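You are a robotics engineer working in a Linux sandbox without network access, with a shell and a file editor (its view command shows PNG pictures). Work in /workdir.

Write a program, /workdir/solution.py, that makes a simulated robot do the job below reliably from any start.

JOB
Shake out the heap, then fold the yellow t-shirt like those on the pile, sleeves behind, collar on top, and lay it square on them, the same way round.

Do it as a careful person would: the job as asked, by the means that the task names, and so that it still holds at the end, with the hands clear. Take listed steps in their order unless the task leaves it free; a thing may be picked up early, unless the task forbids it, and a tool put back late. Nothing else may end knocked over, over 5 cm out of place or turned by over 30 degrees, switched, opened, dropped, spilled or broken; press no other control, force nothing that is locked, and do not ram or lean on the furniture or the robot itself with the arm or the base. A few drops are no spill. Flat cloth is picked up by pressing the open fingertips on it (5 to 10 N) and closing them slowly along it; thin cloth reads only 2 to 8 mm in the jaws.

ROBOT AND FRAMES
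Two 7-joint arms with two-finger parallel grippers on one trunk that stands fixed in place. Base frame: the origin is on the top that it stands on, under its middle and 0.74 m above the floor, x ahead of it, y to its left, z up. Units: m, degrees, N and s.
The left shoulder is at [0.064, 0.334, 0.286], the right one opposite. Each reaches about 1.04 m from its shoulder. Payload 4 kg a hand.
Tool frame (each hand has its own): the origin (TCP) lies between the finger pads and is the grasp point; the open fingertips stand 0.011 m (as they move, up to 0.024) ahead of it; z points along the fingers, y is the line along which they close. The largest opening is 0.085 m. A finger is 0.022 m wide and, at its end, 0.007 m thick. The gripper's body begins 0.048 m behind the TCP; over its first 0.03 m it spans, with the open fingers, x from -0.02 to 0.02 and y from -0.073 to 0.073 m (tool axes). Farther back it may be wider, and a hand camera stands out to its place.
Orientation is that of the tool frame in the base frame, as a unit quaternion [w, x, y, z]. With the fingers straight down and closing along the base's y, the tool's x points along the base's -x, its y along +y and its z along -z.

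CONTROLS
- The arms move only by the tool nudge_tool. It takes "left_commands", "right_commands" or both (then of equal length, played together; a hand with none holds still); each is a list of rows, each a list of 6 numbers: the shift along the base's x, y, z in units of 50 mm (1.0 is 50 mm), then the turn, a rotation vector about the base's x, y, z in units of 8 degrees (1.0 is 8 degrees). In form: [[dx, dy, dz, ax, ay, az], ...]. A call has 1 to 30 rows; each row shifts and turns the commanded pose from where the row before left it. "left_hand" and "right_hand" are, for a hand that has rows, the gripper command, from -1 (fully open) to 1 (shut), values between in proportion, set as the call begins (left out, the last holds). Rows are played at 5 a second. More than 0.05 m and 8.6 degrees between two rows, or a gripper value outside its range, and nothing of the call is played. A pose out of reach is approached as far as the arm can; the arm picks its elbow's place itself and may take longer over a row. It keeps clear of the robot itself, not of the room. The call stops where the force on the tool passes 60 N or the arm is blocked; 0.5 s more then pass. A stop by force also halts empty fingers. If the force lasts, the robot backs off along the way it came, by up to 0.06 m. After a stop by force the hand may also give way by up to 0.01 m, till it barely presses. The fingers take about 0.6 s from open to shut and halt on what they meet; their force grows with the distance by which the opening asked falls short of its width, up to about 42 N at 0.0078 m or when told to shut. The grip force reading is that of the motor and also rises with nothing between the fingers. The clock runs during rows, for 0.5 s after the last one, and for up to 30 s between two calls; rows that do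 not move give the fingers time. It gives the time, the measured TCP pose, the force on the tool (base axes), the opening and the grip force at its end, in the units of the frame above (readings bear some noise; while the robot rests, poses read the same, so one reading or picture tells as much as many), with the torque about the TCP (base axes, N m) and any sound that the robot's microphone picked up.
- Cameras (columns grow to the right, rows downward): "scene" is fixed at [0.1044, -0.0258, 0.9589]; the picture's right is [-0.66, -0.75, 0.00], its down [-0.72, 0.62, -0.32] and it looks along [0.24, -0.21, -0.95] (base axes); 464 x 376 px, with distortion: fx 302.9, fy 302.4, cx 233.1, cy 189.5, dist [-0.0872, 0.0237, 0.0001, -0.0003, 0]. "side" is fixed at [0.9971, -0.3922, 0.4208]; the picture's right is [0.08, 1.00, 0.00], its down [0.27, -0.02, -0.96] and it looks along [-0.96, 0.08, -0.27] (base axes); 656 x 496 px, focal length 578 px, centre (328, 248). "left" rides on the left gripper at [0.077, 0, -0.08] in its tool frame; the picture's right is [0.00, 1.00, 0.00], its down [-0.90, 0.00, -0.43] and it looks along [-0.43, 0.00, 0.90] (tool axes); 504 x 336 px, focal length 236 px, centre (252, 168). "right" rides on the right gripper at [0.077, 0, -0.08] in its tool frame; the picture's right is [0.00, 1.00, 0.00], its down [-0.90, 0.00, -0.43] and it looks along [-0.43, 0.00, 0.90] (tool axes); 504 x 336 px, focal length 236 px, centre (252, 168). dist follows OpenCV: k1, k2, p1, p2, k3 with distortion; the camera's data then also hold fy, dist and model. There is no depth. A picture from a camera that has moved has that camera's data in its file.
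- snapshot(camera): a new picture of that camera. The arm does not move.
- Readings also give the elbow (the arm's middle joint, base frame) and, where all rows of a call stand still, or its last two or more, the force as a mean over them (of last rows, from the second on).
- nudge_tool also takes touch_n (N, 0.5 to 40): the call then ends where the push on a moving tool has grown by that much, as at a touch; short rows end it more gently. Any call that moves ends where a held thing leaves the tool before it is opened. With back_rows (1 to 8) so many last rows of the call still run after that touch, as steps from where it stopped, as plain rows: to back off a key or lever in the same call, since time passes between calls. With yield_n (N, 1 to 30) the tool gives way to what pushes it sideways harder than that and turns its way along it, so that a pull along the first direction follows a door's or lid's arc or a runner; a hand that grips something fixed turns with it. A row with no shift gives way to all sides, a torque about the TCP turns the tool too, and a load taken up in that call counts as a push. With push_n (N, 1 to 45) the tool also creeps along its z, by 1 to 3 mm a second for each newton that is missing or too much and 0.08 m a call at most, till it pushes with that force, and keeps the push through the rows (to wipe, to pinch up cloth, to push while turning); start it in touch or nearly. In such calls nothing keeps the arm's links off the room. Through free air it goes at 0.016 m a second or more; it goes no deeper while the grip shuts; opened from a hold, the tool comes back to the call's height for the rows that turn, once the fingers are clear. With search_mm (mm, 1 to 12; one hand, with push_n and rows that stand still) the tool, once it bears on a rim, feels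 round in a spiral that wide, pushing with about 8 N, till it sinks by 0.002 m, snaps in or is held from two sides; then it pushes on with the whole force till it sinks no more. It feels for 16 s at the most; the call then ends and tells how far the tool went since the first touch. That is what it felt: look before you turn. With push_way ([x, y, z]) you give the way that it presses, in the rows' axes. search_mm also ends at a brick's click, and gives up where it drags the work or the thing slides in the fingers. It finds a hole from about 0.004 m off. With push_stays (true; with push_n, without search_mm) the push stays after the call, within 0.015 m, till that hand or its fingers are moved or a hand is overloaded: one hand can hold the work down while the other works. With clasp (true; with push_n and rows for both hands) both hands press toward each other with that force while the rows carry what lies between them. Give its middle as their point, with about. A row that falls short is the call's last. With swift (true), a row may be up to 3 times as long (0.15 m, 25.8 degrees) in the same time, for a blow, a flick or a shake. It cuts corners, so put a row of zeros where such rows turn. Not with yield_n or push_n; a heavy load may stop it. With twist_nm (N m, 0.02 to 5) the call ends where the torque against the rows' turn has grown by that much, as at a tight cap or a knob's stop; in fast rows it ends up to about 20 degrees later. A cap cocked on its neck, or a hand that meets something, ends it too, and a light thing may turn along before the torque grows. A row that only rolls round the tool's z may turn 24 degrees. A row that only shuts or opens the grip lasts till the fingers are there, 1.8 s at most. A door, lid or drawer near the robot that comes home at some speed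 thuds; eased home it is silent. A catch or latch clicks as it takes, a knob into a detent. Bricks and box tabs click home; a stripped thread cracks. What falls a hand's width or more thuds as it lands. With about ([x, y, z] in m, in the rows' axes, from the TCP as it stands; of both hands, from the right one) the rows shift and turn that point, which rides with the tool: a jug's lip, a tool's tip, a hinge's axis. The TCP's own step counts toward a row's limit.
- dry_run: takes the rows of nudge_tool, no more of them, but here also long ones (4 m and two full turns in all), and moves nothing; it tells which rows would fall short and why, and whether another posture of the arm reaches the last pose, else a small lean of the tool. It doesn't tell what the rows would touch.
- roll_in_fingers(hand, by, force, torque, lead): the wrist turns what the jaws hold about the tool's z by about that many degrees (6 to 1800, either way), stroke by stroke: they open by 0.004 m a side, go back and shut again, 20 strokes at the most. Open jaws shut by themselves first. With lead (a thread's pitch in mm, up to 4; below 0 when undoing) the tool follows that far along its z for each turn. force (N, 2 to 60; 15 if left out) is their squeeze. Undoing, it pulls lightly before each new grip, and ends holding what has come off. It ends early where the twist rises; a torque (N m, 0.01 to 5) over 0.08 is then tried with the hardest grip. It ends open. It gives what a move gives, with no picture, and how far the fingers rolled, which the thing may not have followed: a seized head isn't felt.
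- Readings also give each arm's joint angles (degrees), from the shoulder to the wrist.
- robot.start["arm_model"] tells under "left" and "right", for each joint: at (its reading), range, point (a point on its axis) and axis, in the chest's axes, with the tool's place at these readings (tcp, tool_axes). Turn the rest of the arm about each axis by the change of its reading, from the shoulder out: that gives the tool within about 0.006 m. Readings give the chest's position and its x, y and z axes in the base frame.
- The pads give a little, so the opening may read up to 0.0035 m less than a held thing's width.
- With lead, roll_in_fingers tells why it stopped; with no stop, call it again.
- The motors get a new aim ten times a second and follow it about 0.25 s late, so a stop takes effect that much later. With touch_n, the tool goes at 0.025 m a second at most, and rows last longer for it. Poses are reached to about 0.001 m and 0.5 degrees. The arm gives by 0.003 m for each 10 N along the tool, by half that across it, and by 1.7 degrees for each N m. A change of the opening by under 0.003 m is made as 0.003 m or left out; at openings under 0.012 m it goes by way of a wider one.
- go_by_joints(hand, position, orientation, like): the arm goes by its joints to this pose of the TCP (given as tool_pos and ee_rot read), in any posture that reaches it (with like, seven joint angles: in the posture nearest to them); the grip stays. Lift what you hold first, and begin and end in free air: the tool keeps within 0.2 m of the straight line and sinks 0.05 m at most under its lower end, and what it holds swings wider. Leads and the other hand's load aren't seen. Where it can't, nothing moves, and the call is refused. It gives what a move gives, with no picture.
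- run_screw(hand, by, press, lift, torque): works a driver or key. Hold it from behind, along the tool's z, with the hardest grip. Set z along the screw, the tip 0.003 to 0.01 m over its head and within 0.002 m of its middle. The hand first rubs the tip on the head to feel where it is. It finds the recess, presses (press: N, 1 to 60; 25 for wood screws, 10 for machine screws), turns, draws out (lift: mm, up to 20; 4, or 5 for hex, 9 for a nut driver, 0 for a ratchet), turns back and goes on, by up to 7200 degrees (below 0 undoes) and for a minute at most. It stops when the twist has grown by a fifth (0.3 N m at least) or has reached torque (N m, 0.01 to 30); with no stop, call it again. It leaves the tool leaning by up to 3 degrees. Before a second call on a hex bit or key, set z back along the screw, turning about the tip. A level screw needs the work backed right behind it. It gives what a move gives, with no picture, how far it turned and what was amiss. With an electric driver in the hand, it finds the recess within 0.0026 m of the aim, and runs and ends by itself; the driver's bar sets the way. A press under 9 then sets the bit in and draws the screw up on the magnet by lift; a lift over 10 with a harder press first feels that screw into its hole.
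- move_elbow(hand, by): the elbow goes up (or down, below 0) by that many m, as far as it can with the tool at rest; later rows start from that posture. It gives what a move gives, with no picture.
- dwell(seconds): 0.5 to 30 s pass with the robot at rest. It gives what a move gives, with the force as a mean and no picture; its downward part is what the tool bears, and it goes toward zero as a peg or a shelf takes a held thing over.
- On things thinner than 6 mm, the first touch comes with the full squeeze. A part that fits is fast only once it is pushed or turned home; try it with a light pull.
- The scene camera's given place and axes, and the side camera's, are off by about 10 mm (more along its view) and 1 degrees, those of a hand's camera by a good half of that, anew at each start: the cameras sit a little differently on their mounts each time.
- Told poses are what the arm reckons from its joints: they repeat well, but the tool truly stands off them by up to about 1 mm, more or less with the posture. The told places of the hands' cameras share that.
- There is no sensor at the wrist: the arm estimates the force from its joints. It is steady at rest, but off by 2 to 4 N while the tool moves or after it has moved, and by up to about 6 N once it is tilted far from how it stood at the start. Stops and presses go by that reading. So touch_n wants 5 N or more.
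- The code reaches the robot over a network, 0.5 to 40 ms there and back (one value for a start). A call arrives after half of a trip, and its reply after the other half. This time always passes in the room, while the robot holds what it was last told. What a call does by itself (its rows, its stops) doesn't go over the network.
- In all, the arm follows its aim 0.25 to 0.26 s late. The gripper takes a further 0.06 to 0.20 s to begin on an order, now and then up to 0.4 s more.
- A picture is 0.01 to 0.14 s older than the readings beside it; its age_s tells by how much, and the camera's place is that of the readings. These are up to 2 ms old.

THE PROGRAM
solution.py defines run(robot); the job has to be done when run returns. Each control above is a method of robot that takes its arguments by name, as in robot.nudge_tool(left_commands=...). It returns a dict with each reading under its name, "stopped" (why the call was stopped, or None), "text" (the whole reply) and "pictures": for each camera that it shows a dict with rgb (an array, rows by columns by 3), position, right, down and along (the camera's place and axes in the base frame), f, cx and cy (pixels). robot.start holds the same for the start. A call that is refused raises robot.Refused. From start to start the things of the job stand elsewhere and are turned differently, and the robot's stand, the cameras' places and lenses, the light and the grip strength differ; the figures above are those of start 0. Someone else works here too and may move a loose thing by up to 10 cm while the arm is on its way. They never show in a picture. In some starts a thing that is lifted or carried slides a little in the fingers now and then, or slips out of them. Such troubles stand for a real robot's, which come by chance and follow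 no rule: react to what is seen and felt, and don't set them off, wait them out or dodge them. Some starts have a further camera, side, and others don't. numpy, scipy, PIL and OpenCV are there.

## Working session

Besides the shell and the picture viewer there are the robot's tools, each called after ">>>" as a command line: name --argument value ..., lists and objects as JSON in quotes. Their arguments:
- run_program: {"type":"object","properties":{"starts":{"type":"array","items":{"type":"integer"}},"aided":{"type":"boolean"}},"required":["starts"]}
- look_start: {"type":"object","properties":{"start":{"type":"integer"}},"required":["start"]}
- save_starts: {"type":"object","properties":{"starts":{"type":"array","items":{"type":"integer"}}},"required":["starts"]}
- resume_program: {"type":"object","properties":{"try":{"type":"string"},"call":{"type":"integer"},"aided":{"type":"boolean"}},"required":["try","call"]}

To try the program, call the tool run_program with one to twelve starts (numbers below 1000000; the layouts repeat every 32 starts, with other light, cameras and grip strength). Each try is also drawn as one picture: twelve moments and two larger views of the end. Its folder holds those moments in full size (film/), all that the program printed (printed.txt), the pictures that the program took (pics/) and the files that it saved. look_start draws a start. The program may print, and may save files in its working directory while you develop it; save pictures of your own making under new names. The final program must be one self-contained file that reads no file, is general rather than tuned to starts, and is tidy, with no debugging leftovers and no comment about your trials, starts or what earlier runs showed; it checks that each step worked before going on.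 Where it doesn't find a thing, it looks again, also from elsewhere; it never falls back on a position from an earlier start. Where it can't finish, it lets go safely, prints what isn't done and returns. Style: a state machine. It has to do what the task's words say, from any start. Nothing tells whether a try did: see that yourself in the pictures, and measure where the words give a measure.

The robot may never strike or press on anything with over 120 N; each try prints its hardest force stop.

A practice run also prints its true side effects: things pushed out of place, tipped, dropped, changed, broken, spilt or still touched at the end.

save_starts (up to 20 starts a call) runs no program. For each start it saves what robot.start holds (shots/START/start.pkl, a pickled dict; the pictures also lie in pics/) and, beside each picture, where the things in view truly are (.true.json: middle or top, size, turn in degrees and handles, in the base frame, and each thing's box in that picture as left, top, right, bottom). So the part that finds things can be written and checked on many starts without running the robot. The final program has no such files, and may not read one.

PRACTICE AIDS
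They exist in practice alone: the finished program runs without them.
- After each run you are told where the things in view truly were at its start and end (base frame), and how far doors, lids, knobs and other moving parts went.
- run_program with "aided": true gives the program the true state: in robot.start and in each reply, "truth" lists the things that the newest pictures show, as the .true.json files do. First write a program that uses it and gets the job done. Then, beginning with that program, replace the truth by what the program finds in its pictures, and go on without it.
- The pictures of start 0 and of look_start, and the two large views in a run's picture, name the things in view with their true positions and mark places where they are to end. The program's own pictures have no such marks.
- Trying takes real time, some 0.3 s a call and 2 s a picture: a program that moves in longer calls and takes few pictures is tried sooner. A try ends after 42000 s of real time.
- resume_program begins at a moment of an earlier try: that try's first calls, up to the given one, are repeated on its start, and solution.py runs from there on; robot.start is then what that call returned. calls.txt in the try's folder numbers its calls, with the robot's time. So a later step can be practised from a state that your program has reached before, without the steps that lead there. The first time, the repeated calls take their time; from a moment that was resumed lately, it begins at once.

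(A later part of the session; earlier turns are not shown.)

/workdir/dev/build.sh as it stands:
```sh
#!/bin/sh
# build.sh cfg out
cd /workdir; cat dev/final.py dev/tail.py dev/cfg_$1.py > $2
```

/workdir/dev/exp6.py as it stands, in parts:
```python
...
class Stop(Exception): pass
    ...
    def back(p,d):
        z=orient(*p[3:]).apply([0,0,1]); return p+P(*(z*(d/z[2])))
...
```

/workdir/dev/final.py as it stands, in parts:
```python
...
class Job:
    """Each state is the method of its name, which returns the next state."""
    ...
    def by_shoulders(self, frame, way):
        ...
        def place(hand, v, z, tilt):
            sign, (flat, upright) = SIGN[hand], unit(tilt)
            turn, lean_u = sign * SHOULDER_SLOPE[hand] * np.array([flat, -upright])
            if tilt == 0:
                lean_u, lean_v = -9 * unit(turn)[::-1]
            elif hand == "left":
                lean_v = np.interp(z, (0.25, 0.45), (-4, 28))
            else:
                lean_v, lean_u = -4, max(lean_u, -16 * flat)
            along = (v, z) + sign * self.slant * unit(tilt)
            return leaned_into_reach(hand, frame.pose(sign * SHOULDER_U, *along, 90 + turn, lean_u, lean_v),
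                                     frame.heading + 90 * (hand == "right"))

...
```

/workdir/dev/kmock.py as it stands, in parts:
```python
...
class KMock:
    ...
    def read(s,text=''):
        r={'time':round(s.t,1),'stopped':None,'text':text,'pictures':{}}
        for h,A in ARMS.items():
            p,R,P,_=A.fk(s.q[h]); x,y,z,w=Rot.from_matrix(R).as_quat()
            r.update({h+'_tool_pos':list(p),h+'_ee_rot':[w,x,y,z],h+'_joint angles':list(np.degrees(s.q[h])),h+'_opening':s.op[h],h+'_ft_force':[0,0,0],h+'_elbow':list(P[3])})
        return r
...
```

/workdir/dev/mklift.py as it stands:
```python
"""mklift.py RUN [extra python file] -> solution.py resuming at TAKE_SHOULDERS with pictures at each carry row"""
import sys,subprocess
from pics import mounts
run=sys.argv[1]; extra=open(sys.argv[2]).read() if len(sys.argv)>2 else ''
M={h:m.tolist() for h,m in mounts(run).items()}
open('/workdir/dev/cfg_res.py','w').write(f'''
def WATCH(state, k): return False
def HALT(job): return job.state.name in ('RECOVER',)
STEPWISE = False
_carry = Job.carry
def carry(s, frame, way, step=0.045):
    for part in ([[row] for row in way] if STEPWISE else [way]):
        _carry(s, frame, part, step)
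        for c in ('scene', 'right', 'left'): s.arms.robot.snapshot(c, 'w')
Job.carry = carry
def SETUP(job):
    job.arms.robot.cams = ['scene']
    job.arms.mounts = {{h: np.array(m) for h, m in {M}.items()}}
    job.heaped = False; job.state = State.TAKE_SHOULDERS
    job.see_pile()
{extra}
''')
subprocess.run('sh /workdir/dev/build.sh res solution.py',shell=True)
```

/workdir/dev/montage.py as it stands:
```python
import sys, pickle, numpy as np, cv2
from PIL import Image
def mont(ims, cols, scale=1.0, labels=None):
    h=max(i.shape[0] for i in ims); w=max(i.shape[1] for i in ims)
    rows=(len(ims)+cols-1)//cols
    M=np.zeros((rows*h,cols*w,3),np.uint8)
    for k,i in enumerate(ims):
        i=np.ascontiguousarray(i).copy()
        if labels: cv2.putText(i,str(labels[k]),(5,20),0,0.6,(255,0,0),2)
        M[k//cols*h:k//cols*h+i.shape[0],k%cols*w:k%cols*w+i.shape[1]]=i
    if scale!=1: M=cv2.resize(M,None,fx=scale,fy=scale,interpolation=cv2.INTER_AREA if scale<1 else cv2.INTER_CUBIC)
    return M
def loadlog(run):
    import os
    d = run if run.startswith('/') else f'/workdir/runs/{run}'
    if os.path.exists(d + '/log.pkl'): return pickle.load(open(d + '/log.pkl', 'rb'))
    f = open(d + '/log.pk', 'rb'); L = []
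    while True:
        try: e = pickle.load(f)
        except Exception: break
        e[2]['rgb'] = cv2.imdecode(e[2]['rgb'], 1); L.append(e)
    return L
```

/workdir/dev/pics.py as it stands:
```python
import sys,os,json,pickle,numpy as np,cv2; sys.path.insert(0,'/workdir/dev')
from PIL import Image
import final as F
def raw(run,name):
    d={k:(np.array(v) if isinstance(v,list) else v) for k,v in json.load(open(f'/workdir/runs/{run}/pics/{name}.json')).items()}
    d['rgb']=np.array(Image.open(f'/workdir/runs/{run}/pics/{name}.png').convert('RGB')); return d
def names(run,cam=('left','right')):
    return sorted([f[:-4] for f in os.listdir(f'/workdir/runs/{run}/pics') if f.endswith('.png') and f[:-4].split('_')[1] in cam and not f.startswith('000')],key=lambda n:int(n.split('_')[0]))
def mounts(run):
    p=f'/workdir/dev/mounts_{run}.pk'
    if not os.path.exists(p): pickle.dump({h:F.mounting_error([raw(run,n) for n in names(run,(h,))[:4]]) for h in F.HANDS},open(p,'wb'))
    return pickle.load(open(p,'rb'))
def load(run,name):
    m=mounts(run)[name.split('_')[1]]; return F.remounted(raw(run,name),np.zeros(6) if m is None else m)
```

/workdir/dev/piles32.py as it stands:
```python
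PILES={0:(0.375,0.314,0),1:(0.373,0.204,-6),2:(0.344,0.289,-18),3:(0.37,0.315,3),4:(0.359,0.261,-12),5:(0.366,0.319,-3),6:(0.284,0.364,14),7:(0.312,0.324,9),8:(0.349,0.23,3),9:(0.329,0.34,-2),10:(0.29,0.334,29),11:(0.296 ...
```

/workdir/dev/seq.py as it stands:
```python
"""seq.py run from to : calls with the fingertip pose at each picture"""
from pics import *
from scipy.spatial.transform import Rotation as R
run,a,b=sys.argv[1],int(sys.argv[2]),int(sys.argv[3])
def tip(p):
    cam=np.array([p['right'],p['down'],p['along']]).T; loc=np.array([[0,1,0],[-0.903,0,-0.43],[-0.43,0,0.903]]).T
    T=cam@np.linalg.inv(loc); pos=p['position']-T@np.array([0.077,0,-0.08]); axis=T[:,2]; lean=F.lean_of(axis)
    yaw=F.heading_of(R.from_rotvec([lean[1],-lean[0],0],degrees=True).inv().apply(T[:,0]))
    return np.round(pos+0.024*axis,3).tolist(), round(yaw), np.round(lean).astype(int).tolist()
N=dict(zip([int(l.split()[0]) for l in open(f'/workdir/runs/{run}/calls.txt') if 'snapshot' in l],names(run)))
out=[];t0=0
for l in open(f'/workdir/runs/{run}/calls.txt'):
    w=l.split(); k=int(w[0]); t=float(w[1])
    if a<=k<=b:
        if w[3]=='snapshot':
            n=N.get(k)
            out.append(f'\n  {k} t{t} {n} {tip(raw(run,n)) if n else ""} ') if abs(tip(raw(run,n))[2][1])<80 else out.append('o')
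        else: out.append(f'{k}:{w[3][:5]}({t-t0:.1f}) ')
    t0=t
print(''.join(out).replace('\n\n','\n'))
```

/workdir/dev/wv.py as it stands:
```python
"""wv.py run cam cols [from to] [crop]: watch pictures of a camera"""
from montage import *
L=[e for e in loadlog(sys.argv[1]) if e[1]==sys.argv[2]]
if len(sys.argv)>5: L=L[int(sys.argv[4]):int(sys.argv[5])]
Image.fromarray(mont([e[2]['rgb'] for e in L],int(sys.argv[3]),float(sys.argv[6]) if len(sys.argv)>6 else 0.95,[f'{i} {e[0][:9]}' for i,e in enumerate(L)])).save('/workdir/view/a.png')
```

View /workdir/view/a.png

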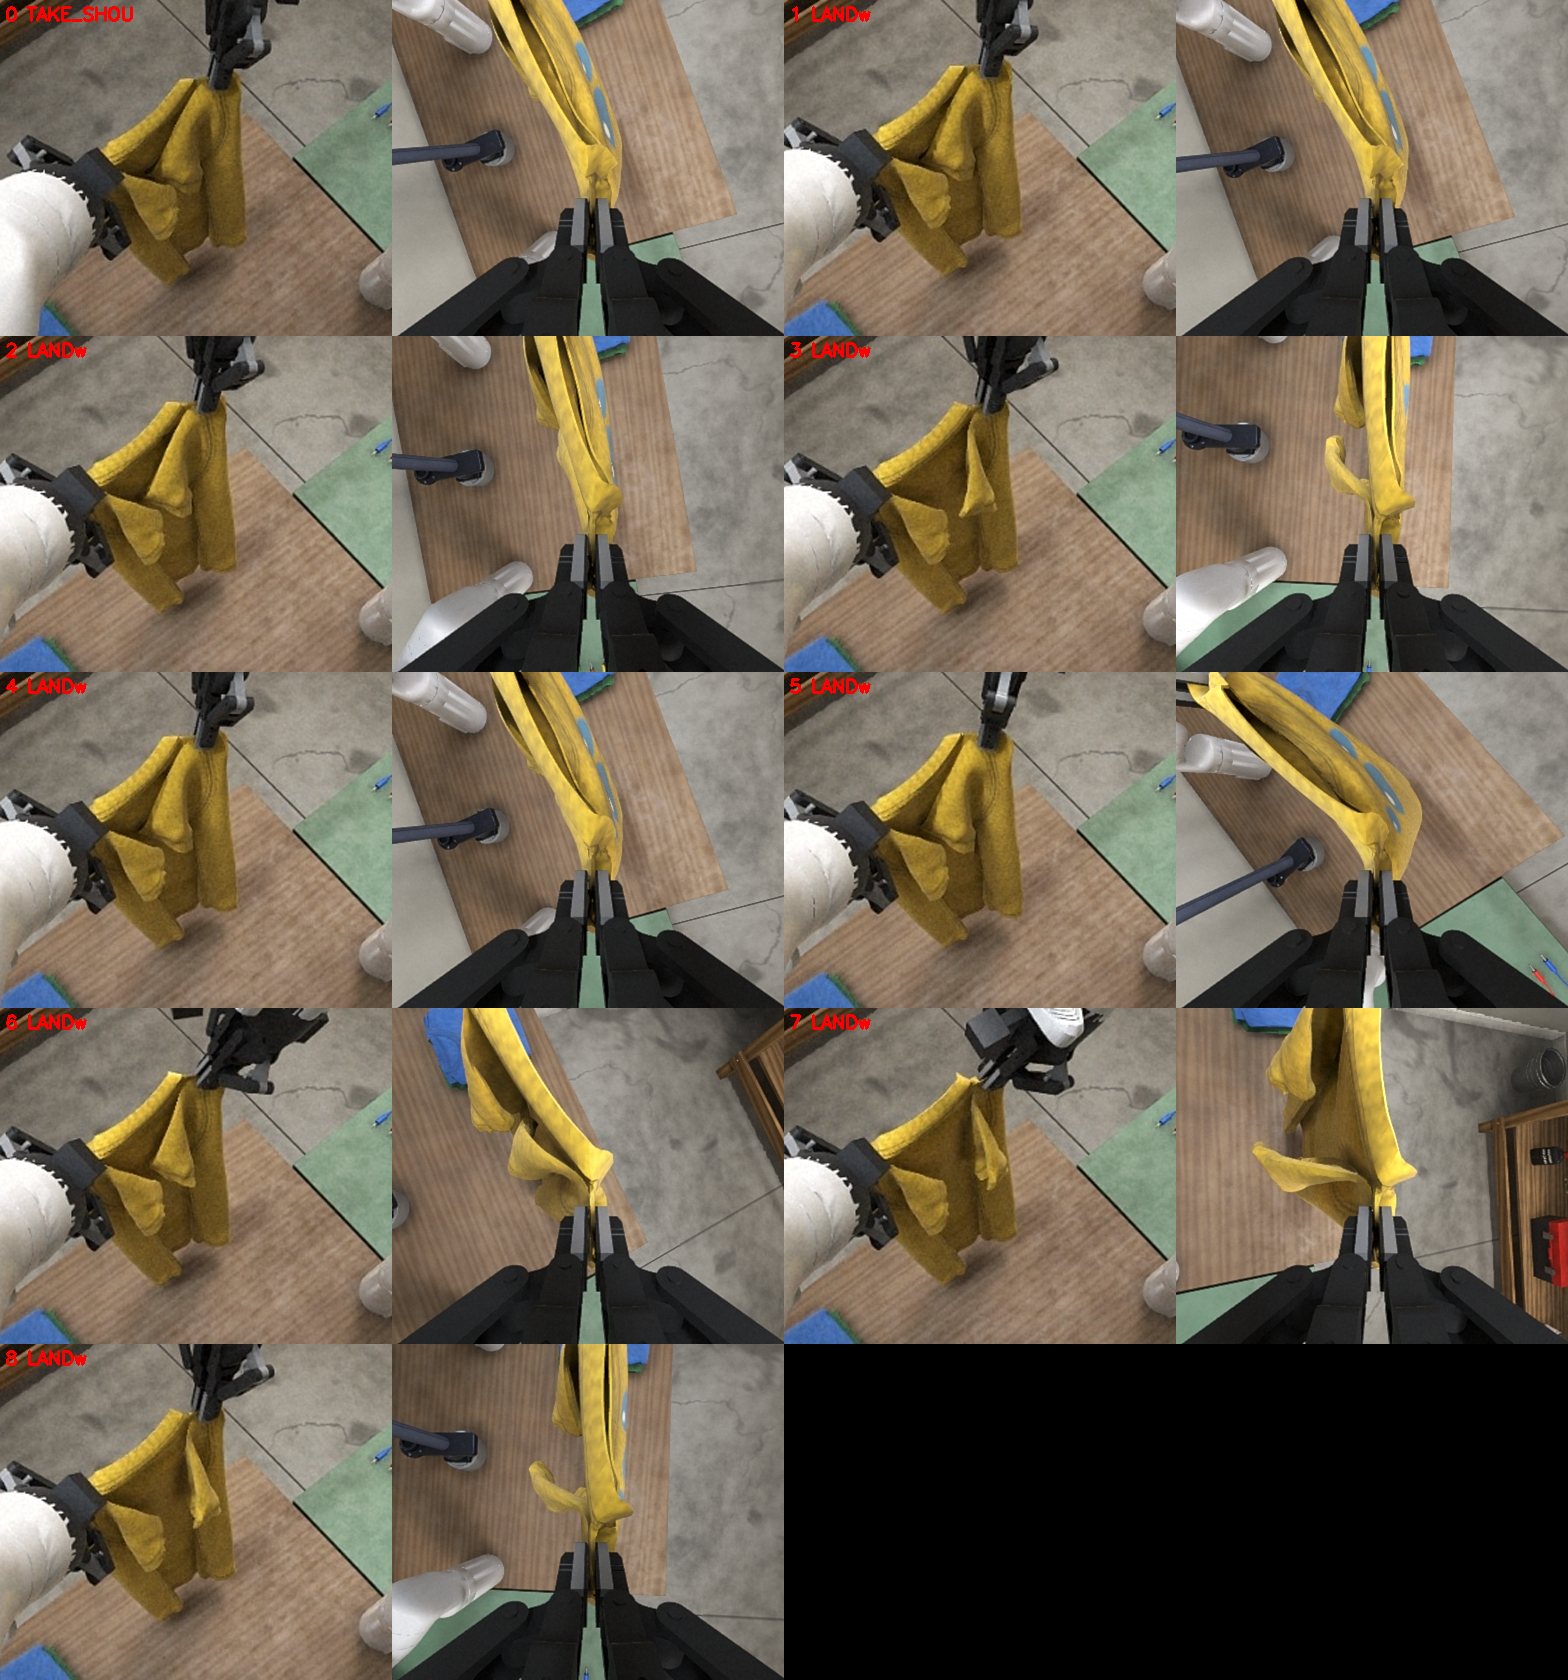

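```bash
cd /workdir/dev; python3 - <<'EOF'
s=open('final.py').read()
def rep(a,b):
    global s
    assert s.count(a)==1,(s.count(a),a)
    s=s.replace(a,b)
rep('''                lean_v, lean_u = -4, max(lean_u, -16 * flat)
''','''                # The right sleeve, folded in last, swings out unless the jaws are turned to press it to the back.
                turn = np.interp(tilt, (0, 90, 130, 170), (-24, -16, -22, 24))
                lean_v, lean_u = -4, max(lean_u, -16 * flat)
''')
open('final.py','w').write(s)
EOF
cat > x.py <<'EOF'
_fh = Job.fold_half
def fh(s):
    global STEPWISE
    STEPWISE = True
    return _fh(s)
Job.fold_half = fh
EOF
python3 mklift.py 029_start128 x.py; grep -n go_by ../runs/029_start131/calls.txt ../runs/029_start139/calls.txt | tail -22 | cut -d/ -f3- | tr '\n' ' '; python3 seq.py 029_start131 110 160 | cut -c1-200;  python3 seq.py 029_start139 120 170 | cut -c1-200
```

```text
029_start131/calls.txt:15:15 16.2 s go_by_joints 029_start131/calls.txt:16:16 18.1 s go_by_joints 029_start131/calls.txt:96:96 147.2 s go_by_joints 029_start131/calls.txt:107:107 165.3 s go_by_joints 029_start131/calls.txt:117:117 183.8 s go_by_joints 029_start131/calls.txt:118:118 185.7 s go_by_joints 029_start131/calls.txt:128:128 207.2 s go_by_joints 029_start131/calls.txt:149:149 251.8 s go_by_joints 029_start139/calls.txt:15:15 15.6 s go_by_joints 029_start139/calls.txt:16:16 19.7 s go_by_joints 029_start139/calls.txt:100:100 142.5 s go_by_joints 029_start139/calls.txt:111:111 157.7 s go_by_joints 029_start139/calls.txt:131:131 197.0 s go_by_joints 029_start139/calls.txt:164:164 265.8 s go_by_joints 029_start139/calls.txt:165:165 267.8 s go_by_joints 110:nudge(1.0) 111:nudge(1.1) 112:nudge(1.1) 113:nudge(3.1) 114:nudge(1.0) 115:nudge(2.2) 116:nudge(3.6) 117:go_by(2.2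) 118:go_by(1.9) 
  119 t185.7 145_right ([0.379, -0.13, 0.444], 0, [5, 0]) 120:nudge(2.6) 121:nudge(0.9) 122:nudge(1.1) 123:nudge(5.5) 124:nudge(1.1) 125:nudge(0.9) 126:nudge(0.9) 127:nudge(3.0) 128:go_by(5.5) 
  129 t207.2 157_left ([0.35, 0.315, 0.336], 0, [11, 0]) 
  130 t207.3 158_right ([0.379, -0.13, 0.37], 0, [7, 0]) 131:nudge(4.2) 132:nudge(1.6) 133:nudge(1.1) 134:nudge(5.5) 135:nudge(1.4) 136:nudge(3.1) 137:nudge(3.1) 138:move_(1.5) 139:dwell(1.5) 
  140 t230.3 169_right ([0.333, 0.231, 0.513], 93, [-6, 36]) 141:nudge(3.7) 
  142 t234.0 172_right ([0.532, 0.243, 0.279], 94, [-6, 33]) 143:move_(2.9) 144:nudge(3.8) 145:nudge(1.1) 146:nudge(3.0) 147:nudge(3.4) 148:move_(1.5) 149:go_by(2.1) 
  150 t251.8 181_left ([0.35, 0.315, 0.336], 0, [11, 0]) 
120:nudge(2.6) 
  121 t174.0 145_right ([0.379, -0.128, 0.445], 0, [5, 0]) 122:nudge(2.6) 123:nudge(0.9) 124:nudge(1.1) 125:nudge(5.5) 126:nudge(1.4) 127:nudge(0.9) 128:nudge(1.0) 129:nudge(2.6) 130:move_(1.5) 131:go
  132 t197.1 158_left ([0.298, 0.207, 0.333], 0, [11, 0]) 
  133 t197.2 159_right ([0.379, -0.129, 0.37], 0, [7, 0]) 134:nudge(3.5) 135:nudge(1.1) 136:nudge(1.1) 137:nudge(5.5) 138:nudge(1.7) 139:nudge(3.2) 140:nudge(2.9) 141:move_(1.7) 142:dwell(1.5) 
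  143 t219.5 171_right ([0.267, 0.121, 0.509], 98, [-7, 23]) 144:nudge(3.7) 
  145 t223.2 173_right ([0.465, 0.148, 0.277], 98, [-7, 23]) 146:nudge(3.8) 147:nudge(0.7) 148:dwell(1.5) 
  149 t229.2 177_right ([0.263, 0.121, 0.514], 98, [-7, 23]) 150:nudge(3.8) 
  151 t233.0 180_right ([0.46, 0.147, 0.28], 98, [-7, 23]) 152:nudge(3.8) 153:nudge(0.7) 154:dwell(1.5) 
  155 t239.0 184_right ([0.267, 0.121, 0.516], 98, [-7, 23]) 156:nudge(3.8) 
  157 t242.8 186_right ([0.465, 0.148, 0.282], 98, [-7, 23]) 158:move_(2.3) 159:nudge(3.7) 160:nudge(1.2) 161:nudge(3.1) 162:nudge(3.2) 163:move_(1.6) 164:go_by(7.9) 165:go_by(2.0) 
  166 t267.8 197_left ([0.299, 0.207, 0.332], 0, [11, 0]) 
```

>>> resume_program --try "029_start128" --call 134

```text
start 128: the program ran to its end; ended at 279 s after 83 calls; force stops 0; side effects: none; picture: runs/038_start128/film.png
truly, at the start (base frame, m): yellow t-shirt middle [0.324, -0.142, 0.035], its own corners (two of the hem, then the upper outer ends) [[0.243, -0.138, 0.002], [0.319, -0.119, 0.001], [0.341, -0.24, 0.001], [0.263, -0.069, 0.003]], the middle of its top edge [0.415, -0.195, 0.002], 17% lying open; blue plug middle [0.345, -0.614, 0.006], turned 90.0 degrees; red plug middle [0.307, -0.626, 0.006], turned 90.0 degrees; yellow plug middle [0.269, -0.614, 0.006], turned 90.0 degrees; brown plug middle [0.231, -0.626, 0.006], turned 90.0 degrees; green plug middle [0.193, -0.602, 0.006], turned 90.0 degrees
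truly, at the end (base frame, m): yellow t-shirt middle [0.377, 0.315, 0.057], its own corners (two of the hem, then the upper outer ends) [[0.313, 0.305, 0.043], [0.316, 0.392, 0.042], [0.394, 0.318, 0.047], [0.347, 0.239, 0.055]], the middle of its top edge [0.261, 0.312, 0.043], 27% lying open; folded blue t-shirt middle [0.375, 0.314, 0.031], turned 90.0 degrees; folded green t-shirt middle [0.367, 0.311, 0.01], turned 87.0 degrees
The shirt lies folded on the pile.
```

```bash
cd /workdir/dev; grep "hem_on\|SHORT\|PRINT" ../runs/038_start128/log.txt ../runs/036_start128/log.txt | cut -c9-150; cat endv.py; python3 wv.py 038_start128 right 4 1 24 0.9; cp ../view/a.png ../view/b.png; python3 endv.py 036_start128 038_start128
```

```text
038_start128/log.txt:   > _misses SHORT 0.007 at 2 of 2
038_start128/log.txt:   > hem_on_pile (array([ 0.026, -0.02 ,  0.204]), 'slant', np.float64(-0.0048))
038_start128/log.txt:   > hem_on_pile (array([0.02, 0.  , 0.2 ]), 'slant', np.float64(-0.0097))
038_start128/log.txt:   > hem_on_pile (array([ 0.01 , -0.002,  0.204]), 'slant', np.float64(-0.0135))
038_start128/log.txt:PRINT The shirt lies folded on the pile.
036_start128/log.txt:   > hem_on_pile (array([ 0.015, -0.002,  0.184]), 'slant', np.float64(-0.0059))
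036_start128/log.txt:   > hem_on_pile (array([ 0.006, -0.002,  0.182]), 'slant', np.float64(-0.0087))
036_start128/log.txt:PRINT The shirt lies folded on the pile.
"""endv.py run ... : the last INSPECT picture in the true pile's frame, with its rectangle"""
import sys; sys.path.insert(0,'/workdir/dev')
from montage import *
import final as F
from piles32 import PILES
ims=[];lab=[]; ppm=1500; H=0.165
for run in sys.argv[1:]:
    run,_,sel=run.partition(':'); L=loadlog(run)
    ins=[i for i,l in enumerate(L) if l[0]=='INSPECT' and l[1]=='left']; idx=ins if sel=='all' else [int(i) for i in sel.split(',')] if sel else ins[-1:]
    for i in idx:
        pic=L[i][2]; t=PILES[int(run.split('start')[1])%32]; fr=F.Frame(t[:2],t[2])
        z=0.05 if L[i][0].startswith('INSPECT') else 0.032
        u,v=np.meshgrid(np.arange(H,-H,-1/ppm),np.arange(H,-H,-1/ppm)); P=fr.xy(np.dstack([u,v])); c,r=F.project(pic,np.dstack([P,np.full(u.shape,z)]))
        im=cv2.remap(pic['rgb'],c.astype(np.float32),r.astype(np.float32),cv2.INTER_CUBIC)
        for m,col in((0,(255,0,0)),(0.025,(0,255,255)),(-0.025,(0,255,255))):
            a,b=0.1075+m,0.122+m; cv2.rectangle(im,(int((H-a)*ppm),int((H-b)*ppm)),(int((H+a)*ppm),int((H+b)*ppm)),col,1)
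        ims.append(im); lab.append(f'{run} {i}')
        if z==0.05:
            uv=fr.uv(F.Shirt(pic,z).points); e=np.percentile(uv,[0.2,99.8],axis=0); rf,size=F.rectangle(F.Shirt(pic,z).points,fr.heading)
            print(run,'edges off (near,far,right,left)',np.round([e[0,1]+.122,e[1,1]-.122,e[0,0]+.1075,e[1,0]-.1075],3),'size',size.round(3),'turn %.1f'%(rf.heading-fr.heading))
Image.fromarray(mont(ims,4,1,lab)).save('/workdir/view/a.png')
036_start128 edges off (near,far,right,left) [ 0.003  0.005 -0.001 -0.002] size [0.211 0.247] turn -1.2
038_start128 edges off (near,far,right,left) [ 0.003 -0.011  0.003  0.008] size [0.22 0.23] turn 0.0
```

View /workdir/view/b.png

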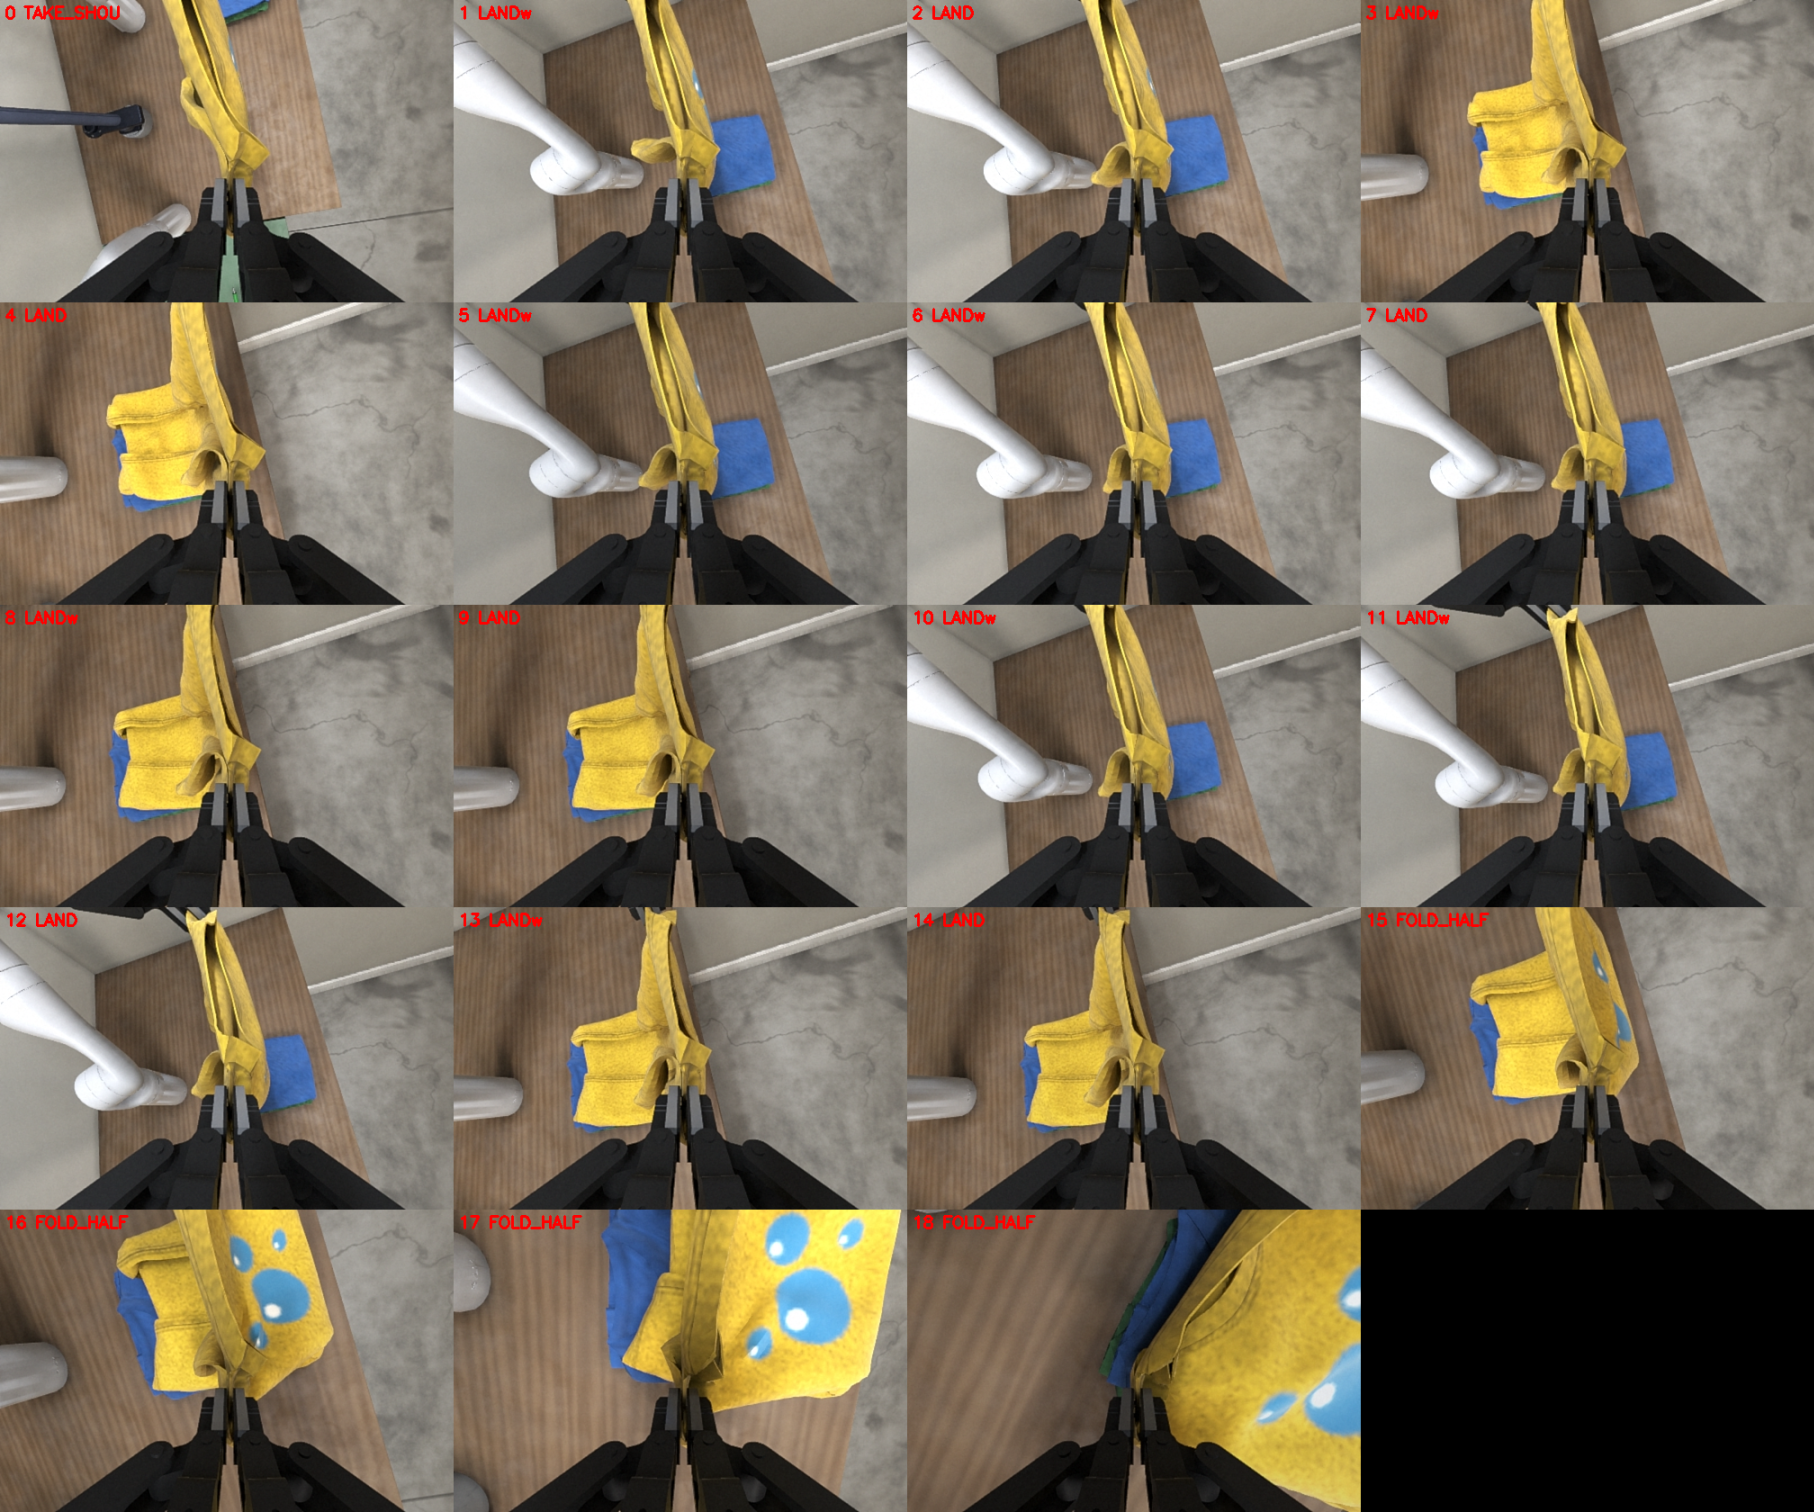

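View /workdir/view/a.png

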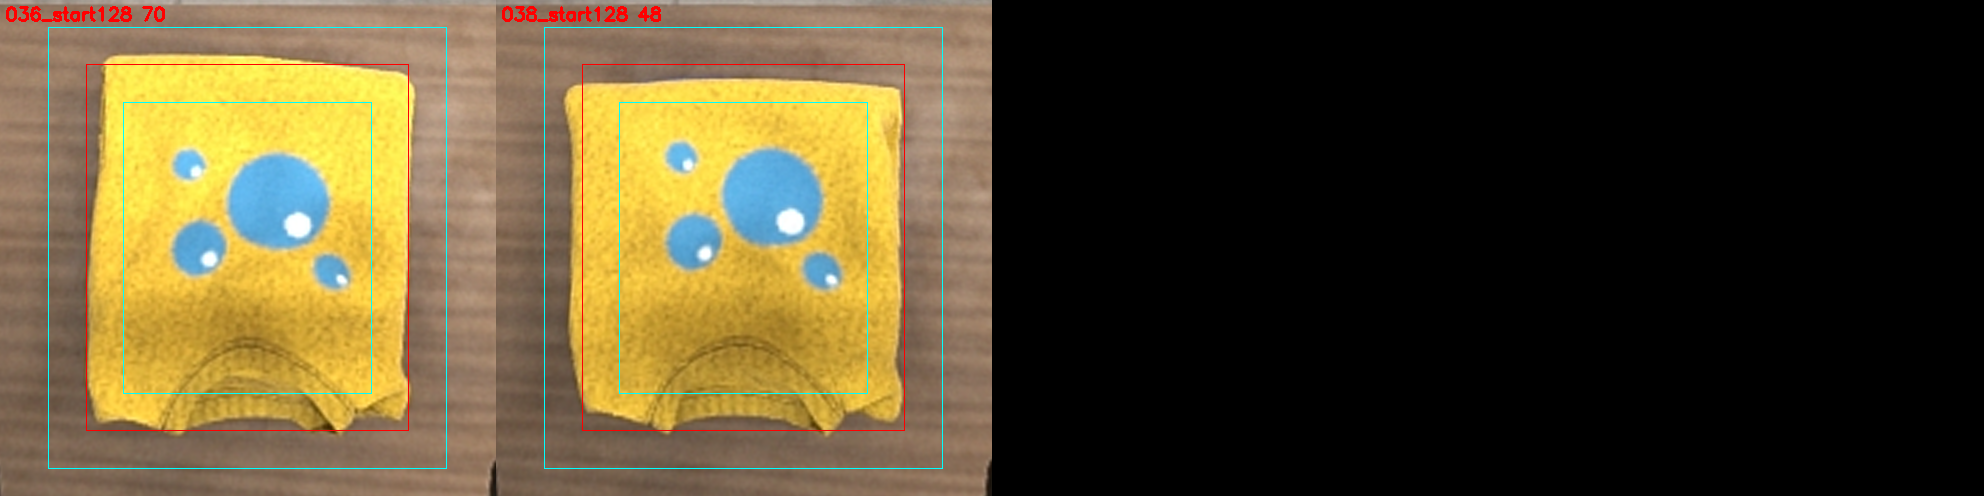

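```bash
cd /workdir; ls dev | head -100; wc -l dev/final.py; diff dev/final.py dev/final_v10a.py
```

```text
base.py
build.sh
cal.py
cal2.py
cfg_calib.py
cfg_exp.py
cfg_ghost.py
cfg_mock.py
cfg_reach.py
cfg_real.py
cfg_res.py
cfg_unw.py
clear.py
cloth.py
crop.py
endp.py
endv.py
ex.py
exp1.py
exp2.py
exp3.py
exp4.py
exp5.py
exp6.py
exp7.py
fh.py
final.py
final_v1.py
final_v10a.py
final_v2.py
final_v3.py
final_v4.py
final_v5.py
final_v6.py
final_v7.py
final_v8.py
final_v9.py
fitik.py
fitik2.py
grabs.py
hemtrack.py
jit.py
jl.py
js.py
kin.py
kmock.py
kt.py
kt2.py
kt3.py
lastr.py
lg.sh
mf.py
mklift.py
mkres.py
mkres2.py
mock.py
montage.py
mounts.pkl
mounts_029_start128.pk
mounts_029_start129.pk
mounts_029_start131.pk
mounts_029_start133.pk
mounts_029_start138.pk
mounts_029_start139.pk
mounts_029_start141.pk
mounts_029_start142.pk
mounts_029_start147.pk
mounts_029_start151.pk
mounts_029_start155.pk
mounts_029_start156.pk
ort.py
pics.py
piles.pkl
piles32.py
piles_all.pkl
pv.py
render.py
seq.py
show.py
solution_014.py
solution_016.py
solution_017.py
t1.py
t10.py
t2.py
t3.py
t4.py
t5.py
t6.py
t7.py
t8.py
t9.py
tail.py
tails.pkl
tl.py
tp.py
tr.py
ts.py
ts2.py
ts3.py
1407 dev/final.py
1232,1233d1231
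<                 # The right sleeve, folded in last, swings out unless the jaws are turned to press it to the back.
<                 turn = np.interp(tilt, (0, 90, 130, 170), (-24, -16, -22, 24))
```

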